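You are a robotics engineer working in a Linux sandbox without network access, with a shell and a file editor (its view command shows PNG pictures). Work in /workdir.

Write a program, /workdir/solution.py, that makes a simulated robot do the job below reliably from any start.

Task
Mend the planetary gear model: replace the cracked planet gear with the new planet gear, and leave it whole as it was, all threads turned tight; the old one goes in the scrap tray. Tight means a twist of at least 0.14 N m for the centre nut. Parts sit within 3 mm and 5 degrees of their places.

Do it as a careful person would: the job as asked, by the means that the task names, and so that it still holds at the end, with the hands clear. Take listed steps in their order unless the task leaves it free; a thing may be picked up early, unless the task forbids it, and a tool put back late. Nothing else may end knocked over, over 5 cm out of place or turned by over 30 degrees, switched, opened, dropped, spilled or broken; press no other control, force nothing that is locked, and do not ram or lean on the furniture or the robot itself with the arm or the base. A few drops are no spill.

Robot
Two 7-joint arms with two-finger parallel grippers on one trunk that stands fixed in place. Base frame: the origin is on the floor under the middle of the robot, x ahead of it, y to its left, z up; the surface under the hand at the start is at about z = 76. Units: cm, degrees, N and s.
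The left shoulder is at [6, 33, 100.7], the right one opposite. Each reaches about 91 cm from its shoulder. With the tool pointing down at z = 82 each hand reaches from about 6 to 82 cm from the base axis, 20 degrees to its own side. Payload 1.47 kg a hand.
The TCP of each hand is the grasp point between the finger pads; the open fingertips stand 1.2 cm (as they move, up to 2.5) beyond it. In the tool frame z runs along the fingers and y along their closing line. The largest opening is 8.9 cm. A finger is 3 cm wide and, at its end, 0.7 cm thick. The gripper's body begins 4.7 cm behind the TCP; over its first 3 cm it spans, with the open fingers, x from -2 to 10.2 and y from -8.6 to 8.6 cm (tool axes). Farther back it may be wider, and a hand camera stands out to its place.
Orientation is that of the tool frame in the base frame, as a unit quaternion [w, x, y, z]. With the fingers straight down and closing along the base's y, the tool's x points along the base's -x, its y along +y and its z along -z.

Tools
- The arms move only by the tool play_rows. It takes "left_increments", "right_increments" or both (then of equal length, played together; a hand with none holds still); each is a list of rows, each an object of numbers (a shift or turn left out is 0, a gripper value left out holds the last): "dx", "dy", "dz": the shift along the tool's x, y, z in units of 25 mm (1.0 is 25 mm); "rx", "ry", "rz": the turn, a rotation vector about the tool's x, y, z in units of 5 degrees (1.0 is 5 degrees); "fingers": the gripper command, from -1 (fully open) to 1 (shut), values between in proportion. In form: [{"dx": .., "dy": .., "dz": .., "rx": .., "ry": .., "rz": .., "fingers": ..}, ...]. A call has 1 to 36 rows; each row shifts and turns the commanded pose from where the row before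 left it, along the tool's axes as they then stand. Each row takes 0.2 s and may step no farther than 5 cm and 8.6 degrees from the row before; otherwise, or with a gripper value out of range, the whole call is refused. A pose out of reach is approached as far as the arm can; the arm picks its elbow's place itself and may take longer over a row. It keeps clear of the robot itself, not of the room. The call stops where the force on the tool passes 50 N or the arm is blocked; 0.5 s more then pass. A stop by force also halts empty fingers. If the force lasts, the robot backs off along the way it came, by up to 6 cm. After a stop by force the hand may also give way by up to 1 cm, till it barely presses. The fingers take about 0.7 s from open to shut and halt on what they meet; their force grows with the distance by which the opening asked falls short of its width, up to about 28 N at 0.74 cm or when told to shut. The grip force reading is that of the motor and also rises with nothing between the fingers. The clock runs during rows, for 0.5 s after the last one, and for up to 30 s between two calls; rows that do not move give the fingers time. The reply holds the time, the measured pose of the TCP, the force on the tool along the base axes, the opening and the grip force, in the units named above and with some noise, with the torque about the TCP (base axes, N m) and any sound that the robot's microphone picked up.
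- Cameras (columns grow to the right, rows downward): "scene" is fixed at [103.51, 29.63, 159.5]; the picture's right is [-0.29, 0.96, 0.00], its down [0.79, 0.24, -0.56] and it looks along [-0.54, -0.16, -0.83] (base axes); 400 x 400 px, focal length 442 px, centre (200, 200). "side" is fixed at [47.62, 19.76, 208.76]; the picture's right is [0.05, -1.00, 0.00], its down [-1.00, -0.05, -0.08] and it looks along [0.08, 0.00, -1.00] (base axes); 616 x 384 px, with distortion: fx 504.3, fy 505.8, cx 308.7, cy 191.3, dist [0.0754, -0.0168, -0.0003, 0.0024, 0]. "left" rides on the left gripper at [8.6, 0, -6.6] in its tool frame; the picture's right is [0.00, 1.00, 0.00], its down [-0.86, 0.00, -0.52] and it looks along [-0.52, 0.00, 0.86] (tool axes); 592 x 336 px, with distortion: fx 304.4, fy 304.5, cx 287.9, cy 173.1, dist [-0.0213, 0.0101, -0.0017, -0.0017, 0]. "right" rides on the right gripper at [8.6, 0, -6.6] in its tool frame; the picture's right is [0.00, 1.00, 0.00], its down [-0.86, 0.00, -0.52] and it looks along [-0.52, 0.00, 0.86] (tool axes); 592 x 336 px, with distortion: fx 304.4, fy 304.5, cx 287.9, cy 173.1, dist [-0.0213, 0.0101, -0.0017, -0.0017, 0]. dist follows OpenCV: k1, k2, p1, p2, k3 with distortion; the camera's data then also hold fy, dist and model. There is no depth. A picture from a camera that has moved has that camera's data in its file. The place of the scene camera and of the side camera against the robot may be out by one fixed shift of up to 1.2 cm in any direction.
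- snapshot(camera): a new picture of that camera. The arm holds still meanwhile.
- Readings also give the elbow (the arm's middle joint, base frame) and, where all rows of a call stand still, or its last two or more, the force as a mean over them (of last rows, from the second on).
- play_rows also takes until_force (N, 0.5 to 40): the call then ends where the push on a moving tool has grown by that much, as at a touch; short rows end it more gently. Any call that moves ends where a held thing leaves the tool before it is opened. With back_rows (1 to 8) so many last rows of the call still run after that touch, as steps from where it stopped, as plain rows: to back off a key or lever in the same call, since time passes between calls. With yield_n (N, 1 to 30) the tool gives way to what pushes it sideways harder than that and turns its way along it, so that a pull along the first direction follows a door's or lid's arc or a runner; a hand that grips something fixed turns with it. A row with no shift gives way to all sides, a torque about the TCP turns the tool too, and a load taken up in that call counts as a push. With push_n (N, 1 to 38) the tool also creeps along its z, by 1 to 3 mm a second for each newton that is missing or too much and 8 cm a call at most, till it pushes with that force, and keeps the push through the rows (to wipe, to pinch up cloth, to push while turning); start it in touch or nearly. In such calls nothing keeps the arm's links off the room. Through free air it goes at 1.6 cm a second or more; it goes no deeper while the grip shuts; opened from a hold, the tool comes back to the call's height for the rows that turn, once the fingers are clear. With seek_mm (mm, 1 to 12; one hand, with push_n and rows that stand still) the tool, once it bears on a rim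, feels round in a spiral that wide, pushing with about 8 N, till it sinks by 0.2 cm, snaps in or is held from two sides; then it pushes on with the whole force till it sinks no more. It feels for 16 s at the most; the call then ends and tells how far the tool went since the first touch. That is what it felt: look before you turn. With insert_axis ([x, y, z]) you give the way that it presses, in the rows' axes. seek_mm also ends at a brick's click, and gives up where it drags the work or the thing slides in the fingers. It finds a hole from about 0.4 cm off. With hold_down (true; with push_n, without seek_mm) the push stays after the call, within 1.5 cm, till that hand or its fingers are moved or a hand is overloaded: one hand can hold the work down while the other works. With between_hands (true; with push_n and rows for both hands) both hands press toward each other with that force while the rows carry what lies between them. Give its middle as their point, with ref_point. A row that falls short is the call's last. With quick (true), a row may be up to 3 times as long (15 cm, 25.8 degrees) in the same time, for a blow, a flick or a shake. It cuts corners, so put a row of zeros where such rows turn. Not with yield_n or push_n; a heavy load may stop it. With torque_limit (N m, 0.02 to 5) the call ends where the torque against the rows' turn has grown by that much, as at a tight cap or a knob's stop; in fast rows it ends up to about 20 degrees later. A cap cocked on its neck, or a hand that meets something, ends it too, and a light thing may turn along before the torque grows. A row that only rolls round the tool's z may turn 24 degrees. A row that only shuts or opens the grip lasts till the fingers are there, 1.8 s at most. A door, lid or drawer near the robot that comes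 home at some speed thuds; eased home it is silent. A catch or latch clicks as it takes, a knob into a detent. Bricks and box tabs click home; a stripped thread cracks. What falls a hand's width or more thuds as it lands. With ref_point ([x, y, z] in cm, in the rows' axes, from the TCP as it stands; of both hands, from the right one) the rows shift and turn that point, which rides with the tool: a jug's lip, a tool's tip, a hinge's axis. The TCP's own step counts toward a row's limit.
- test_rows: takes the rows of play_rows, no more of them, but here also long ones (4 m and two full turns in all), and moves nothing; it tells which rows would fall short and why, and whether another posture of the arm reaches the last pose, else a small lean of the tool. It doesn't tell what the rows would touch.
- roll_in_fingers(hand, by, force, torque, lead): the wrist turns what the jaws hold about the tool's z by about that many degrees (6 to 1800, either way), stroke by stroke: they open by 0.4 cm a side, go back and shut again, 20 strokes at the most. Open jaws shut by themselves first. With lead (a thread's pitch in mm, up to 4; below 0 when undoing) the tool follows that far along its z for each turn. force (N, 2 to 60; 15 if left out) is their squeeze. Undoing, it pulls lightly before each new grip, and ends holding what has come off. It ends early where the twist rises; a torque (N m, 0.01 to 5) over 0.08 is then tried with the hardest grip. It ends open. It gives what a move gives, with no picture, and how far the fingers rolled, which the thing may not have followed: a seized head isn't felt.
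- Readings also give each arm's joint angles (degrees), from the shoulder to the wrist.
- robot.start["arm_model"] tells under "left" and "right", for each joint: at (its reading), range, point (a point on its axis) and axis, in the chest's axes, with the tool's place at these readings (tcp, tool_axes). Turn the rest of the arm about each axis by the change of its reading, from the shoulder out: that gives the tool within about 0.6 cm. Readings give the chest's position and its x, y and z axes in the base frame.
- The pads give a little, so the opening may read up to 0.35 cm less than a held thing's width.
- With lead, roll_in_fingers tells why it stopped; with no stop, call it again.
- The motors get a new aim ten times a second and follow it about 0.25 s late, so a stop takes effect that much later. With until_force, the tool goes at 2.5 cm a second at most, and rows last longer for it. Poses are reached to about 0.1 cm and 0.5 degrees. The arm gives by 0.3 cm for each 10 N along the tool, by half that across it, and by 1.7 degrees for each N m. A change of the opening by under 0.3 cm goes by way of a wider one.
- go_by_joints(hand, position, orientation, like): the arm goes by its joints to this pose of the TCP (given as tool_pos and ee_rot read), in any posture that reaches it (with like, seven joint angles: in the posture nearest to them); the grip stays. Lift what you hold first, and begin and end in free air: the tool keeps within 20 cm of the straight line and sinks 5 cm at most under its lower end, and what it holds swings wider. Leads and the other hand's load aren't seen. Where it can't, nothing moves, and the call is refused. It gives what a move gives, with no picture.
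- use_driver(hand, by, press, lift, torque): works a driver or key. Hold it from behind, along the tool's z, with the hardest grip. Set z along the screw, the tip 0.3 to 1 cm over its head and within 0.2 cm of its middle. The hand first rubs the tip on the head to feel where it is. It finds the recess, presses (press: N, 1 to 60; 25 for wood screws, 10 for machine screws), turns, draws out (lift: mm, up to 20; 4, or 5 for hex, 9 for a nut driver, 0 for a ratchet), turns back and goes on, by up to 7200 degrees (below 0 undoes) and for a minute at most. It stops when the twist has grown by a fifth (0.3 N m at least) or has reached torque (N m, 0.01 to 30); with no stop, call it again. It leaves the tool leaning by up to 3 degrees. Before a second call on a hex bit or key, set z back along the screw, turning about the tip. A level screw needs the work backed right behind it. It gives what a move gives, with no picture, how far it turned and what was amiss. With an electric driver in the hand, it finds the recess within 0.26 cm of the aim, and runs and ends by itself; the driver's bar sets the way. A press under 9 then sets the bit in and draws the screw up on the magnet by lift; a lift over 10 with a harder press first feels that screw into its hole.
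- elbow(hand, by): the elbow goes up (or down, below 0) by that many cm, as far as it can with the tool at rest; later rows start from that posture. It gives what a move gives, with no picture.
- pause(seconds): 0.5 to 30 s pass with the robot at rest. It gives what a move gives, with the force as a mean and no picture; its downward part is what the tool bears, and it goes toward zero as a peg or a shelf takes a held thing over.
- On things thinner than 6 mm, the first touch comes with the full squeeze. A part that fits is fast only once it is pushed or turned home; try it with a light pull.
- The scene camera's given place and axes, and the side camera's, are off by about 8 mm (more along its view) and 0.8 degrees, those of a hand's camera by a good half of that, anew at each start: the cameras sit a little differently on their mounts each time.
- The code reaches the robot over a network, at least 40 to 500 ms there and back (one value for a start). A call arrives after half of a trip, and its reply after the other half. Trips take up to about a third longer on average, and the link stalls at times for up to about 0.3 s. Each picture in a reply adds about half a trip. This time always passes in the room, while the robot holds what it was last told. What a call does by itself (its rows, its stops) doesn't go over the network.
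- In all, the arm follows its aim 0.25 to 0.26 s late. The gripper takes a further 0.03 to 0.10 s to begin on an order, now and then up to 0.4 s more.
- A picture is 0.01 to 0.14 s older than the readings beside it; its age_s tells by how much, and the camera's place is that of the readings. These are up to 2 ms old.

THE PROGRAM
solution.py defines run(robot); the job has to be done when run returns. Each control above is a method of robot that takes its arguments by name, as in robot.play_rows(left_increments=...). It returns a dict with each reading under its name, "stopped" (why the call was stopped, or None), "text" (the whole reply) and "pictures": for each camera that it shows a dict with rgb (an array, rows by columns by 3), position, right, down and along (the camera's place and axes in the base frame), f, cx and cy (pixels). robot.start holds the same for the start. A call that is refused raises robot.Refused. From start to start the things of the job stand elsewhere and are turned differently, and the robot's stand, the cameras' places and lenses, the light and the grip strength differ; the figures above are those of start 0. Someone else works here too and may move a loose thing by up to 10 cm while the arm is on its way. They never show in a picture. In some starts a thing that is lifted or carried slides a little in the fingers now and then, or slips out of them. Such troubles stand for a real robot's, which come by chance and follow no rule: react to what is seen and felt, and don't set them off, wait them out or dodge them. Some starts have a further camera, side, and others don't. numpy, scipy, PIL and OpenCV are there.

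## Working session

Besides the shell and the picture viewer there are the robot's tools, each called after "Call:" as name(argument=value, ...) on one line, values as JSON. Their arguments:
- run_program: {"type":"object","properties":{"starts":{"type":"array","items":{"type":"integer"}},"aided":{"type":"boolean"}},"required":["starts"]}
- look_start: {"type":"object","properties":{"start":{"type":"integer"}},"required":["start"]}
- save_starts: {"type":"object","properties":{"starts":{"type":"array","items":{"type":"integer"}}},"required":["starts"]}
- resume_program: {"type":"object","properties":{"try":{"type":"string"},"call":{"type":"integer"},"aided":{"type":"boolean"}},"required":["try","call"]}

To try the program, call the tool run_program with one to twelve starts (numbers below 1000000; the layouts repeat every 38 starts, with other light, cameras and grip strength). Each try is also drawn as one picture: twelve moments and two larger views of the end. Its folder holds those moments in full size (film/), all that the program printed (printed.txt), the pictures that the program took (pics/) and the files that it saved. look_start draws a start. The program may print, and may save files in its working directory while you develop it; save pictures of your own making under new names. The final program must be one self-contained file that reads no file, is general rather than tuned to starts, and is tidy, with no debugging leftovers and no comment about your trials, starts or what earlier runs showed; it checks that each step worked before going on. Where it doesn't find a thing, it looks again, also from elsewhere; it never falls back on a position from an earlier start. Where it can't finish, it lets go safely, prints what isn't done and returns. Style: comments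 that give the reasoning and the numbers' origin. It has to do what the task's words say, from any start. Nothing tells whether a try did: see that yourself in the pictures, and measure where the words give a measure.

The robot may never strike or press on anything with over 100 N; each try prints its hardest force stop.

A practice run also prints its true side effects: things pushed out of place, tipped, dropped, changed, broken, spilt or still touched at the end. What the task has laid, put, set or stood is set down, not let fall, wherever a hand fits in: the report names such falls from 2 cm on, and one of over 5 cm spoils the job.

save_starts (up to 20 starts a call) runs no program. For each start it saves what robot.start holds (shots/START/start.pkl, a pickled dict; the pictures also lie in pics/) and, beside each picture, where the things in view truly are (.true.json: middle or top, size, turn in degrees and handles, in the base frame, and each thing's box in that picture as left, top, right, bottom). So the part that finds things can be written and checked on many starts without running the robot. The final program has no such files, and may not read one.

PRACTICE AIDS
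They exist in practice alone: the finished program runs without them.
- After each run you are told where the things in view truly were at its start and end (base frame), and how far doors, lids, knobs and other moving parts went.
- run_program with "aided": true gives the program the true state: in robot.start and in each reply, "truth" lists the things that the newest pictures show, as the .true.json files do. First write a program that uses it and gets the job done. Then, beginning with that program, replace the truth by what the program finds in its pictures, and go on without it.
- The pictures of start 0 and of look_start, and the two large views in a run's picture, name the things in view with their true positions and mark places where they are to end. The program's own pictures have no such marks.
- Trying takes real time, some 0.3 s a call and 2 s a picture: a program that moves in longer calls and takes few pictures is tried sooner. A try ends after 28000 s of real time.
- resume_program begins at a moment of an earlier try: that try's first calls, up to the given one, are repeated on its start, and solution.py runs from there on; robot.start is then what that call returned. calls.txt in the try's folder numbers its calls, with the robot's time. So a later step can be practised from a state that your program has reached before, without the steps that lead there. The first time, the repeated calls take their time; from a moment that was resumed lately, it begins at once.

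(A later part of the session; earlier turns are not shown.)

Call:
run_program(starts=[124,125,126,127,128,129,130,131,132,133,134,135])

```text
start 124: the program ran to its end; ended at 716 s after 331 calls; force stops 0; side effects: planet nut on the floor; picture: runs/039_start124/film.png
truly, at the start (base frame, cm): planet carrier middle [56.8, 16.0, 80.3], turned -90.0 degrees; sun gear middle [56.8, 16.0, 81.3], turned -90.0 degrees; planet gear middle [64.9, -10.3, 77.2], turned 138.0 degrees; planet gear middle [59.7, 17.7, 80.0], turned -42.0 degrees; planet gear middle [53.9, 17.7, 80.1], turned 174.0 degrees; three-armed spider middle [56.8, 15.2, 81.7], turned -90.0 degrees; sun crank middle [58.8, 14.8, 84.2], turned -30.0 degrees; crank collar middle [56.8, 16.0, 84.3], turned -90.0 degrees; centre nut middle [56.8, 16.0, 85.6], turned -90.0 degrees; cracked planet gear middle [56.8, 12.6, 80.0], turned 102.0 degrees; scrap tray top [73.1, 34.4, 76.4], turned -86.0 degrees; dust cloth middle [46.2, -30.1, 76.1]; planetary gear board middle [56.0, 16.0, 81.0], turned -90.0 degrees
truly, at the end (base frame, cm): planet carrier middle [56.6, 16.1, 80.3], turned -90.0 degrees; sun gear middle [56.6, 16.1, 81.3], turned -90.0 degrees; planet gear middle [64.9, -10.3, 77.2], turned 138.0 degrees; planet gear middle [59.5, 17.8, 80.0], turned -42.0 degrees; planet gear middle [53.7, 17.8, 80.1], turned 174.0 degrees; three-armed spider middle [56.6, 15.2, 81.7], turned -90.0 degrees; sun crank middle [58.7, 14.9, 84.2], turned -30.0 degrees; crank collar middle [59.6, 13.6, 79.2], turned 118.0 degrees; centre nut middle [123.4, 71.1, 1.4], turned -159.0 degrees; cracked planet gear middle [56.6, 12.7, 80.0], turned 102.0 degrees; scrap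 tray top [73.1, 34.4, 76.4], turned -86.0 degrees; planetary gear board middle [55.8, 16.1, 81.0], turned -90.0 degrees; scrap tray middle [73.1, 34.4, 77.5], turned -86.0 degrees; dust cloth middle [46.2, -30.1, 76.1]; cam model middle [93.8, -2.0, 91.0], turned -90.0 degrees
truly, parts that move: cam crank turns from 0 (shut) to 360 (open) degrees: -0 at the start, -0 to -0 on the way, -0 at the end; cam follower slides from -40 (shut) to 12 (open) mm: -0.6 at the start, -0.6 to -0.6 on the way, -0.6 at the end
Opening the model first, because the centre nut is nowhere to be seen.
Stopped because the fingers cannot get at the crank collar.
Not done: taking the crank collar off; taking the sun crank off; taking the spider off; taking the centre nut off; scrapping the cracked gear.

start 125: the program ran to its end; ended at 998 s after 406 calls; force stops 0; side effects: none; picture: runs/039_start125/film.png
truly, at the start (base frame, cm): planet carrier middle [56.8, 16.0, 80.3], turned -90.0 degrees; sun gear middle [56.8, 16.0, 81.3], turned -90.0 degrees; planet gear middle [59.6, 0.2, 77.2], turned 79.0 degrees; planet gear middle [59.7, 17.7, 80.0], turned -42.0 degrees; planet gear middle [53.9, 17.7, 80.1], turned 174.0 degrees; three-armed spider middle [56.8, 15.2, 81.7], turned -90.0 degrees; sun crank middle [58.8, 14.8, 84.2], turned -30.0 degrees; crank collar middle [56.8, 16.0, 84.3], turned -90.0 degrees; centre nut middle [56.8, 16.0, 85.6], turned -90.0 degrees; cracked planet gear middle [56.8, 12.6, 80.0], turned 102.0 degrees; scrap tray top [63.3, 37.3, 76.4], turned -72.0 degrees; scrap tray middle [63.3, 37.3, 77.5], turned -72.0 degrees; planetary gear board middle [56.0, 16.0, 81.0], turned -90.0 degrees; dust cloth middle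 [46.2, -30.1, 76.1]
truly, at the end (base frame, cm): planet carrier middle [56.8, 16.0, 80.3], turned -90.0 degrees; sun gear middle [56.8, 16.0, 81.3], turned -90.0 degrees; planet gear middle [59.6, 0.2, 77.2], turned 79.0 degrees; planet gear middle [59.7, 17.7, 80.1], turned -43.0 degrees; planet gear middle [53.9, 17.7, 80.1], turned 174.0 degrees; three-armed spider middle [56.8, 15.2, 81.7], turned -90.0 degrees; sun crank middle [55.6, 30.7, 77.7], turned 105.0 degrees; crank collar middle [70.2, 23.6, 76.5], turned -149.0 degrees; centre nut middle [43.6, 16.5, 76.7], turned 167.0 degrees; cracked planet gear middle [56.8, 12.6, 80.1], turned 102.0 degrees; scrap tray top [63.3, 37.3, 76.4], turned -72.0 degrees; scrap tray middle [63.3, 37.3, 77.5], turned -72.0 degrees; planetary gear board middle [56.0, 16.0, 81.0], turned -90.0 degrees; dust cloth middle [46.2, -30.1, 76.1]
truly, parts that move: cam crank turns from 0 (shut) to 360 (open) degrees: -0 at the start, -0 to -0 on the way, -0 at the end
Stopped because taking the sun crank off did not succeed.
Not done: taking the sun crank off; taking the spider off; scrapping the cracked gear.

start 126: the program ran to its end; ended at 674 s after 352 calls; force stops 0; side effects: none; picture: runs/039_start126/film.png
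truly, at the start (base frame, cm): planet carrier middle [56.8, 16.0, 80.3], turned -90.0 degrees; sun gear middle [56.8, 16.0, 81.3], turned -90.0 degrees; planet gear middle [51.9, -5.8, 77.2], turned 113.0 degrees; planet gear middle [59.7, 17.7, 80.0], turned -42.0 degrees; planet gear middle [53.9, 17.7, 80.1], turned 174.0 degrees; three-armed spider middle [56.8, 15.1, 81.7], turned -90.0 degrees; sun crank middle [58.8, 14.8, 84.2], turned -30.0 degrees; crank collar middle [56.8, 16.0, 84.3], turned -90.0 degrees; centre nut middle [56.8, 16.0, 85.6], turned -90.0 degrees; cracked planet gear middle [56.8, 12.6, 80.0], turned 102.0 degrees; scrap tray top [55.8, 36.3, 76.4], turned -96.0 degrees; planetary gear board middle [56.0, 16.0, 81.0], turned -90.0 degrees; scrap tray middle [55.8, 36.3, 77.5], turned -96.0 degrees; dust cloth middle [46.2, -30.2, 76.1]
truly, at the end (base frame, cm): planet carrier middle [56.2, 14.8, 80.3], turned -109.0 degrees; sun gear middle [56.2, 14.8, 81.3], turned -171.0 degrees; planet gear middle [51.9, -5.8, 77.2], turned 113.0 degrees; planet gear middle [59.6, 15.5, 80.1], turned -11.0 degrees; planet gear middle [54.0, 17.4, 80.1], turned -155.0 degrees; three-armed spider middle [56.0, 14.0, 81.7], turned -109.0 degrees; sun crank middle [39.8, 12.1, 77.0], turned 35.0 degrees; crank collar middle [50.5, 1.3, 76.5], turned 87.0 degrees; centre nut middle [70.0, 23.0, 76.7], turned 171.0 degrees; cracked planet gear middle [55.1, 11.6, 80.0], turned 133.0 degrees; scrap tray top [55.8, 36.3, 76.4], turned -96.0 degrees; planetary gear board middle [55.5, 14.8, 81.0], turned -91.0 degrees; scrap tray middle [55.8, 36.3, 77.5], turned -96.0 degrees; dust cloth middle [46.2, -30.2, 76.1]
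Stopped because taking the sun crank off did not succeed.
Not done: taking the sun crank off; taking the spider off; scrapping the cracked gear.

start 127: the program ran to its end; ended at 1412 s after 486 calls; force stops 0; side effects: planet collar on the floor; picture: runs/039_start127/film.png
truly, at the start (base frame, cm): planet carrier middle [71.8, 16.0, 80.3], turned -90.0 degrees; sun gear middle [71.8, 16.0, 81.3], turned -90.0 degrees; planet gear middle [69.1, -0.6, 77.2], turned -55.0 degrees; planet gear middle [74.7, 17.7, 80.0], turned -42.0 degrees; planet gear middle [68.9, 17.7, 80.1], turned 174.0 degrees; three-armed spider middle [71.8, 15.1, 81.7], turned -90.0 degrees; sun crank middle [73.8, 14.8, 84.2], turned -30.0 degrees; crank collar middle [71.8, 16.0, 84.3], turned -90.0 degrees; centre nut middle [71.8, 16.0, 85.6], turned -90.0 degrees; cracked planet gear middle [71.8, 12.6, 80.0], turned 102.0 degrees; scrap tray top [71.3, 35.5, 76.4], turned -104.0 degrees; planetary gear board middle [71.0, 16.0, 81.0], turned -90.0 degrees; scrap tray middle [71.3, 35.5, 77.5], turned -104.0 degrees
truly, at the end (base frame, cm): planet carrier middle [71.8, 15.9, 80.3], turned -93.0 degrees; sun gear middle [71.8, 15.9, 81.3], turned -100.0 degrees; planet gear middle [69.1, -0.6, 77.2], turned -55.0 degrees; planet gear middle [74.8, 17.5, 80.0], turned -38.0 degrees; planet gear middle [69.0, 17.7, 80.1], turned 177.0 degrees; three-armed spider middle [71.8, 15.0, 81.7], turned -93.0 degrees; sun crank middle [73.6, 14.4, 84.2], turned -40.0 degrees; centre nut middle [72.6, 18.9, 80.1], turned -112.0 degrees; cracked planet gear middle [71.6, 12.6, 80.1], turned 106.0 degrees; scrap tray top [71.3, 35.5, 76.4], turned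 -104.0 degrees; dust cloth middle [61.2, -30.2, 76.1]
truly, parts that move: cam crank turns from 0 (shut) to 360 (open) degrees: -0 at the start, -0 to -0 on the way, -0 at the end
Opening the model first, because the fingers cannot get at the centre nut.
Stopped because the crank collar is nowhere to be seen.
Not done: taking the crank collar off; taking the sun crank off; taking the spider off; taking the centre nut off; scrapping the cracked gear.

start 128: the program ran to its end; ended at 1211 s after 464 calls; force stops 0; side effects: none; picture: runs/039_start128/film.png
truly, at the start (base frame, cm): planet carrier middle [56.8, 21.0, 80.3], turned -90.0 degrees; sun gear middle [56.8, 21.0, 81.3], turned -90.0 degrees; planet gear middle [62.6, -2.1, 77.2], turned -135.0 degrees; planet gear middle [59.7, 22.7, 80.0], turned -42.0 degrees; planet gear middle [53.9, 22.7, 80.1], turned 174.0 degrees; three-armed spider middle [56.8, 20.1, 81.7], turned -90.0 degrees; sun crank middle [58.8, 19.8, 84.2], turned -30.0 degrees; crank collar middle [56.8, 21.0, 84.3], turned -90.0 degrees; centre nut middle [56.8, 21.0, 85.6], turned -90.0 degrees; cracked planet gear middle [56.8, 17.6, 80.0], turned 102.0 degrees; scrap tray top [64.7, 40.1, 76.4], turned -76.0 degrees; dust cloth middle [46.2, -25.2, 76.1]; scrap tray middle [64.7, 40.1, 77.5], turned -76.0 degrees; planetary gear board middle [56.0, 21.0, 81.0], turned -90.0 degrees
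truly, at the end (base frame, cm): planet carrier middle [53.4, 21.5, 80.3], turned -121.0 degrees; sun gear middle [53.4, 21.5, 81.3], turned 149.0 degrees; planet gear middle [62.6, -2.1, 77.2], turned -135.0 degrees; planet gear middle [56.8, 21.4, 80.1], turned -3.0 degrees; planet gear middle [51.8, 24.4, 80.1], turned -146.0 degrees; three-armed spider middle [52.9, 20.7, 81.7], turned -122.0 degrees; sun crank middle [41.0, 20.2, 77.7], turned 68.0 degrees; crank collar middle [70.0, 14.2, 76.5], turned -119.0 degrees; centre nut middle [71.8, 27.3, 76.7], turned 83.0 degrees; cracked planet gear middle [51.6, 18.6, 80.1], turned 142.0 degrees; scrap tray top [64.7, 40.1, 76.4], turned -76.0 degrees; dust cloth middle [46.2, -25.2, 76.1]
Stopped because the spider is nowhere to be seen.
Not done: taking the spider off; scrapping the cracked gear.

start 129: the program ran to its end; ended at 1691 s after 751 calls; force stops 1, the hardest at 50 N; side effects: none; picture: runs/039_start129/film.png
truly, at the start (base frame, cm): planet carrier middle [61.8, 16.0, 80.3], turned -90.0 degrees; sun gear middle [61.8, 16.0, 81.3], turned -90.0 degrees; planet gear middle [63.5, -2.9, 77.2], turned -4.0 degrees; planet gear middle [64.7, 17.7, 80.0], turned -42.0 degrees; planet gear middle [58.9, 17.7, 80.1], turned 174.0 degrees; three-armed spider middle [61.8, 15.1, 81.7], turned -90.0 degrees; sun crank middle [63.8, 14.8, 84.2], turned -30.0 degrees; crank collar middle [61.8, 16.0, 84.3], turned -90.0 degrees; centre nut middle [61.8, 16.0, 85.6], turned -90.0 degrees; cracked planet gear middle [61.8, 12.6, 80.0], turned 102.0 degrees; scrap tray top [66.3, 37.2, 76.4], turned -56.0 degrees; scrap tray middle [66.3, 37.2, 77.5], turned -56.0 degrees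; planetary gear board middle [61.0, 16.0, 81.0], turned -90.0 degrees; dust cloth middle [51.2, -30.2, 76.1]
truly, at the end (base frame, cm): planet carrier middle [62.5, 15.8, 80.4], turned -100.0 degrees; sun gear middle [62.5, 15.8, 81.3], turned -145.0 degrees; planet gear middle [63.5, -2.9, 77.2], turned -4.0 degrees; planet gear middle [65.7, 16.9, 80.0], turned -17.0 degrees; planet gear middle [59.9, 18.0, 80.0], turned -162.0 degrees; three-armed spider middle [54.0, -2.6, 76.5], turned -104.0 degrees; sun crank middle [45.2, 15.1, 77.7], turned 38.0 degrees; crank collar middle [47.9, 26.2, 76.5], turned 142.0 degrees; centre nut middle [47.7, 9.9, 76.7], turned -179.0 degrees; cracked planet gear middle [66.0, 37.3, 77.5], turned 134.0 degrees; scrap tray top [66.3, 37.2, 76.4], turned -56.0 degrees; scrap tray middle [66.3, 37.2, 77.5], turned -56.0 degrees; planetary gear board middle [61.7, 15.8, 81.0], turned -88.0 degrees; dust cloth middle [51.2, -30.2, 76.1]
Opening the model first, because taking the centre nut off did not succeed.
The gear model is mended.

start 130: the program ran to its end; ended at 1167 s after 462 calls; force stops 0; side effects: none; picture: runs/039_start130/film.png
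truly, at the start (base frame, cm): planet carrier middle [56.8, 26.0, 80.3], turned -90.0 degrees; sun gear middle [56.8, 26.0, 81.3], turned -90.0 degrees; planet gear middle [56.9, 9.2, 77.2], turned -175.0 degrees; planet gear middle [59.7, 27.7, 80.0], turned -42.0 degrees; planet gear middle [53.9, 27.7, 80.1], turned 174.0 degrees; three-armed spider middle [56.8, 25.1, 81.7], turned -90.0 degrees; sun crank middle [58.8, 24.8, 84.2], turned -30.0 degrees; crank collar middle [56.8, 26.0, 84.3], turned -90.0 degrees; centre nut middle [56.8, 26.0, 85.6], turned -90.0 degrees; cracked planet gear middle [56.8, 22.6, 80.0], turned 102.0 degrees; scrap tray top [57.2, 49.5, 76.4], turned -63.0 degrees; dust cloth middle [46.2, -20.2, 76.1]; scrap tray middle [57.2, 49.5, 77.5], turned -63.0 degrees; planetary gear board middle [56.0, 26.0, 81.0], turned -90.0 degrees
truly, at the end (base frame, cm): planet carrier middle [57.6, 24.4, 80.3], turned -83.0 degrees; sun gear middle [57.6, 24.4, 81.3], turned -65.0 degrees; planet gear middle [56.9, 9.2, 77.2], turned -175.0 degrees; planet gear middle [60.3, 26.4, 80.1], turned -49.0 degrees; planet gear middle [54.4, 25.8, 80.1], turned 167.0 degrees; three-armed spider middle [72.3, 37.7, 76.5], turned -49.0 degrees; sun crank middle [43.3, 24.1, 77.7], turned -4.0 degrees; crank collar middle [54.4, 22.3, 79.2], turned -115.0 degrees; centre nut middle [62.3, 10.7, 76.7], turned 95.0 degrees; cracked planet gear middle [57.9, 21.1, 80.0], turned 94.0 degrees; scrap tray top [57.2, 49.5, 76.4], turned -63.0 degrees; planetary gear board middle [56.7, 24.4, 81.0], turned -89.0 degrees; scrap tray middle [57.2, 49.5, 77.5], turned -63.0 degrees; dust cloth middle [46.2, -20.2, 76.1]
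truly, parts that move: cam crank turns from 0 (shut) to 360 (open) degrees: -0 at the start, -0 to -0 on the way, -0 at the end
Opening the model first, because the fingers cannot get at the crank collar.
Stopped because the fingers cannot get at the crank collar.
Not done: taking the crank collar off; scrapping the cracked gear.

start 131: the program ran to its end; ended at 775 s after 382 calls; force stops 0; side effects: none; picture: runs/039_start131/film.png
truly, at the start (base frame, cm): planet carrier middle [71.8, 16.0, 80.3], turned -90.0 degrees; sun gear middle [71.8, 16.0, 81.3], turned -90.0 degrees; planet gear middle [63.6, -6.4, 77.2], turned 44.0 degrees; planet gear middle [74.7, 17.7, 80.0], turned -42.0 degrees; planet gear middle [68.9, 17.7, 80.1], turned 174.0 degrees; three-armed spider middle [71.8, 15.1, 81.7], turned -90.0 degrees; sun crank middle [73.8, 14.8, 84.2], turned -30.0 degrees; crank collar middle [71.8, 16.0, 84.3], turned -90.0 degrees; centre nut middle [71.8, 16.0, 85.6], turned -90.0 degrees; cracked planet gear middle [71.8, 12.6, 80.0], turned 102.0 degrees; scrap tray top [68.3, 37.0, 76.4], turned -89.0 degrees; dust cloth middle [61.2, -30.2, 76.1]
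truly, at the end (base frame, cm): planet carrier middle [71.9, 16.0, 80.3], turned -89.0 degrees; sun gear middle [71.9, 16.0, 81.3], turned -90.0 degrees; planet gear middle [63.6, -6.4, 77.2], turned 44.0 degrees; planet gear middle [74.8, 17.7, 80.1], turned -42.0 degrees; planet gear middle [69.0, 17.7, 80.1], turned 174.0 degrees; three-armed spider middle [59.5, 14.9, 76.5], turned -63.0 degrees; sun crank middle [64.9, -0.1, 77.7], turned -61.0 degrees; crank collar middle [68.7, 13.9, 79.2], turned 149.0 degrees; centre nut middle [58.3, 26.2, 76.7], turned -68.0 degrees; cracked planet gear middle [71.9, 12.6, 80.0], turned 102.0 degrees; scrap tray top [68.3, 37.0, 76.4], turned -89.0 degrees; planetary gear board middle [71.1, 16.0, 81.0], turned -90.0 degrees; scrap tray middle [68.3, 37.0, 77.5], turned -89.0 degrees; dust cloth middle [61.2, -30.2, 76.1]
Opening the model first, because the fingers cannot get at the crank collar.
Stopped because the fingers cannot get at the crank collar.
Not done: taking the crank collar off; scrapping the cracked gear.

start 132: the program ran to its end; ended at 720 s after 355 calls; force stops 0; side effects: none; picture: runs/039_start132/film.png
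truly, at the start (base frame, cm): planet carrier middle [61.8, 21.0, 80.3], turned -90.0 degrees; sun gear middle [61.8, 21.0, 81.3], turned -90.0 degrees; planet gear middle [60.9, -0.3, 77.2], turned 15.0 degrees; planet gear middle [64.7, 22.7, 80.0], turned -42.0 degrees; planet gear middle [58.9, 22.7, 80.1], turned 174.0 degrees; three-armed spider middle [61.8, 20.1, 81.7], turned -90.0 degrees; sun crank middle [63.8, 19.8, 84.2], turned -30.0 degrees; crank collar middle [61.8, 21.0, 84.3], turned -90.0 degrees; centre nut middle [61.8, 21.0, 85.6], turned -90.0 degrees; cracked planet gear middle [61.8, 17.6, 80.0], turned 102.0 degrees; scrap tray top [77.9, 41.0, 76.4], turned -71.0 degrees; dust cloth middle [51.2, -25.2, 76.1]; planetary gear board middle [61.0, 21.0, 81.0], turned -90.0 degrees
truly, at the end (base frame, cm): planet carrier middle [61.8, 21.0, 80.3], turned -90.0 degrees; sun gear middle [61.8, 21.0, 81.3], turned -90.0 degrees; planet gear middle [60.9, -0.3, 77.2], turned 15.0 degrees; planet gear middle [64.8, 22.7, 80.1], turned -42.0 degrees; planet gear middle [58.9, 22.7, 80.1], turned 174.0 degrees; three-armed spider middle [62.9, 6.8, 76.5], turned -84.0 degrees; sun crank middle [47.0, 22.6, 77.7], turned 14.0 degrees; crank collar middle [58.6, 19.5, 79.2], turned -88.0 degrees; centre nut middle [57.8, 5.0, 76.7], turned -127.0 degrees; cracked planet gear middle [61.8, 17.7, 80.1], turned 102.0 degrees; scrap tray top [77.9, 41.0, 76.4], turned -71.0 degrees; planetary gear board middle [61.0, 21.0, 81.0], turned -90.0 degrees; scrap tray middle [77.9, 41.0, 77.5], turned -71.0 degrees; dust cloth middle [51.2, -25.2, 76.1]
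Opening the model first, because the fingers cannot get at the crank collar.
Stopped because the fingers cannot get at the crank collar.
Not done: taking the crank collar off; scrapping the cracked gear.

start 133: the program ran to its end; ended at 1302 s after 498 calls; force stops 0; side effects: none; picture: runs/039_start133/film.png
truly, at the start (base frame, cm): planet carrier middle [66.8, 26.0, 80.3], turned -90.0 degrees; sun gear middle [66.8, 26.0, 81.3], turned -90.0 degrees; planet gear middle [58.9, 10.8, 77.2], turned 24.0 degrees; planet gear middle [69.7, 27.7, 80.0], turned -42.0 degrees; planet gear middle [63.9, 27.7, 80.1], turned 174.0 degrees; three-armed spider middle [66.8, 25.2, 81.7], turned -90.0 degrees; sun crank middle [68.8, 24.8, 84.2], turned -30.0 degrees; crank collar middle [66.8, 26.0, 84.3], turned -90.0 degrees; centre nut middle [66.8, 26.0, 85.6], turned -90.0 degrees; cracked planet gear middle [66.8, 22.6, 80.0], turned 102.0 degrees; scrap tray top [61.3, 44.3, 76.4], turned -83.0 degrees; scrap tray middle [61.3, 44.3, 77.5], turned -83.0 degrees; planetary gear board middle [66.0, 26.0, 81.0], turned -90.0 degrees; dust cloth middle [56.2, -20.1, 76.1]
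truly, at the end (base frame, cm): planet carrier middle [66.7, 26.0, 80.3], turned -110.0 degrees; sun gear middle [66.7, 26.0, 81.3], turned -178.0 degrees; planet gear middle [58.9, 10.8, 77.2], turned 24.0 degrees; planet gear middle [70.1, 26.5, 80.1], turned -7.0 degrees; planet gear middle [64.6, 28.5, 80.1], turned -151.0 degrees; three-armed spider middle [68.2, 9.0, 76.5], turned -45.0 degrees; sun crank middle [51.9, 23.3, 77.7], turned 104.0 degrees; crank collar middle [62.9, 25.2, 79.2], turned -158.0 degrees; centre nut middle [55.1, 39.1, 76.7], turned -101.0 degrees; cracked planet gear middle [65.6, 22.8, 80.0], turned 137.0 degrees; scrap tray top [61.3, 44.3, 76.4], turned -83.0 degrees; planetary gear board middle [65.9, 26.0, 81.0], turned -90.0 degrees; scrap tray middle [61.3, 44.3, 77.5], turned -83.0 degrees; dust cloth middle [56.2, -20.1, 76.1]
Opening the model first, because the fingers cannot get at the crank collar.
Stopped because the fingers cannot get at the crank collar.
Not done: taking the crank collar off; scrapping the cracked gear.

start 134: the program ran to its end; ended at 1134 s after 485 calls; force stops 0; side effects: none; picture: runs/039_start134/film.png
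truly, at the start (base frame, cm): planet carrier middle [66.8, 26.0, 80.3], turned -90.0 degrees; sun gear middle [66.8, 26.0, 81.3], turned -90.0 degrees; planet gear middle [72.3, 2.4, 77.2], turned -14.0 degrees; planet gear middle [69.7, 27.7, 80.0], turned -42.0 degrees; planet gear middle [63.9, 27.7, 80.1], turned 174.0 degrees; three-armed spider middle [66.8, 25.1, 81.7], turned -90.0 degrees; sun crank middle [68.8, 24.8, 84.2], turned -30.0 degrees; crank collar middle [66.8, 26.0, 84.3], turned -90.0 degrees; centre nut middle [66.8, 26.0, 85.6], turned -90.0 degrees; cracked planet gear middle [66.8, 22.6, 80.0], turned 102.0 degrees; scrap tray top [74.0, 48.0, 76.4], turned -66.0 degrees; planetary gear board middle [66.0, 26.0, 81.0], turned -90.0 degrees; scrap tray middle [74.0, 48.0, 77.5], turned -66.0 degrees; dust cloth middle [56.2, -20.2, 76.1]
truly, at the end (base frame, cm): planet carrier middle [66.6, 25.3, 80.3], turned -90.0 degrees; sun gear middle [66.6, 25.3, 81.3], turned -89.0 degrees; planet gear middle [72.3, 2.4, 77.2], turned -14.0 degrees; planet gear middle [69.5, 27.0, 80.1], turned -42.0 degrees; planet gear middle [63.6, 27.0, 80.1], turned 174.0 degrees; three-armed spider middle [64.7, 8.1, 76.5], turned 30.0 degrees; sun crank middle [49.0, 25.8, 77.7], turned 1.0 degrees; crank collar middle [63.9, 23.7, 79.2], turned -111.0 degrees; centre nut middle [60.3, 40.8, 76.7], turned 65.0 degrees; cracked planet gear middle [66.6, 22.0, 80.0], turned 102.0 degrees; scrap tray top [74.0, 48.0, 76.4], turned -66.0 degrees; planetary gear board middle [65.8, 25.4, 81.0], turned -90.0 degrees; scrap tray middle [74.0, 48.0, 77.5], turned -66.0 degrees; dust cloth middle [56.2, -20.2, 76.1]
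Opening the model first, because the fingers cannot get at the crank collar.
Stopped because the fingers cannot get at the crank collar.
Not done: taking the crank collar off; scrapping the cracked gear.

start 135: the program ran to its end; ended at 838 s after 412 calls; force stops 0; side effects: none; picture: runs/039_start135/film.png
truly, at the start (base frame, cm): planet carrier middle [61.8, 21.0, 80.3], turned -90.0 degrees; sun gear middle [61.8, 21.0, 81.3], turned -90.0 degrees; planet gear middle [52.9, 1.8, 77.2], turned 179.0 degrees; planet gear middle [64.7, 22.7, 80.0], turned -42.0 degrees; planet gear middle [58.9, 22.7, 80.1], turned 174.0 degrees; three-armed spider middle [61.8, 20.1, 81.7], turned -90.0 degrees; sun crank middle [63.8, 19.8, 84.2], turned -30.0 degrees; crank collar middle [61.8, 21.0, 84.3], turned -90.0 degrees; centre nut middle [61.8, 21.0, 85.6], turned -90.0 degrees; cracked planet gear middle [61.8, 17.6, 80.0], turned 102.0 degrees; scrap tray top [73.3, 42.4, 76.4], turned -73.0 degrees; dust cloth middle [51.2, -25.2, 76.1]; planetary gear board middle [61.0, 21.0, 81.0], turned -90.0 degrees
truly, at the end (base frame, cm): planet carrier middle [61.8, 21.1, 80.3], turned -91.0 degrees; sun gear middle [61.8, 21.1, 81.3], turned -96.0 degrees; planet gear middle [52.9, 1.8, 77.2], turned 179.0 degrees; planet gear middle [64.8, 22.7, 80.1], turned -40.0 degrees; planet gear middle [58.9, 22.8, 80.1], turned 175.0 degrees; three-armed spider middle [61.9, 2.8, 76.5], turned -121.0 degrees; sun crank middle [48.1, 28.5, 77.7], turned -128.0 degrees; crank collar middle [48.1, 11.9, 76.5], turned -38.0 degrees; centre nut middle [49.7, 21.5, 76.7], turned 143.0 degrees; cracked planet gear middle [61.7, 17.8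, 80.1], turned 103.0 degrees; scrap tray top [73.3, 42.4, 76.4], turned -73.0 degrees; planetary gear board middle [61.0, 21.1, 81.0], turned -90.0 degrees; dust cloth middle [51.2, -25.2, 76.1]; cam model middle [98.8, 3.0, 91.0], turned -90.0 degrees; cam follower middle [103.3, -7.4, 99.2], slid to -0.06 (shut -4.0, open 1.2); cam crank middle [103.9, -7.7, 90.4], turned to -0.0 degrees (shut 0.0, open 360.0)
truly, parts that move: cam follower slides from -40 (shut) to 12 (open) mm: -0.6 at the start, -0.6 to -0.6 on the way, -0.6 at the end; cam crank turns from 0 (shut) to 360 (open) degrees: -0 at the start, -0 to -0 on the way, -0 at the end
Stopped because taking the spider off did not succeed.
Not done: taking the spider off; scrapping the cracked gear.
```

```bash
cd /workdir && ls && ls runs | tail -20 && cat an.sh cl.sh && wc -l dev/*.py
```

```text
aided.py
an.sh
body.py
build.py
cl.sh
crank.sh
dev
dev_bak1
dev_bak2
dev_bak3
dev_bak4
dev_bak5
ed.py
lg.sh
lib.py
looks.py
mont.py
pics
probe_head.py
runs
shots
sm.sh
sol_019_dev.py
solution.py
start0
summ.py
summ.txt
summ2.py
037_start117
037_start118
037_start119
037_start120
037_start121
037_start122
037_start123
038_start0
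039_start124
039_start125
039_start126
039_start127
039_start128
039_start129
039_start130
039_start131
039_start132
039_start133
039_start134
039_start135
#!/bin/bash
# an.sh prefix: anomalies and margins
for d in runs/$1*; do echo "## $d $(grep END $d/log.txt) $(grep ' twist' $d/log.txt | tail -1)"; sed 's/  */ /g; s/\[ /[/g; s/ \]/]/g' $d/log.txt | awk '/stage/{for(i=1;i<=NF;i++) if($i=="short" && $(i+1)>0.2) print} /MISHAP|STOP|DROP|examined|rescue/{print} /pose cost/{if($3>150)print}' | cut -c1-${2:-150}; done
grep -h "confirm" runs/$1*/log.txt | sed 's/  */ /g' | awk '{n=$2; for(i=1;i<=NF;i++){if($i=="share")s=$(i+1); if($i=="colour")c=$(i+1)}; print n, s, c}' | sort -k1,1 -k2n | awk '{k=$1; if(k!=last){printf "\n%s:", k; n=0}; last=k; if(n++<6) printf " %s/%s", $2, $3}'; echo
#!/bin/bash
# cl.sh run pattern [width]
sed 's/  */ /g; s/\[ /[/g; s/ \]/]/g' runs/$1/log.txt | grep -E "$2" | cut -c1-${3:-140}
   184 dev/a1_arm.py
   444 dev/a2_scene.py
   706 dev/a3_job.py
    33 dev/devtools.py
    35 dev/geo1.py
    22 dev/geo2.py
    30 dev/geo3.py
    17 dev/head.py
    20 dev/lab.py
    20 dev/probe_cam.py
    46 dev/probe_draw.py
    23 dev/probe_drop.py
    27 dev/probe_drop2.py
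    24 dev/probe_finger.py
    25 dev/probe_jam.py
    33 dev/probe_mesh.py
    51 dev/probe_nut.py
    50 dev/probe_nut2.py
    42 dev/probe_press.py
    19 dev/t_search.py
    57 dev/util.py
   383 dev/v1_core.py
   149 dev/v2_parts.py
   194 dev/v3_find.py
  2634 total
```

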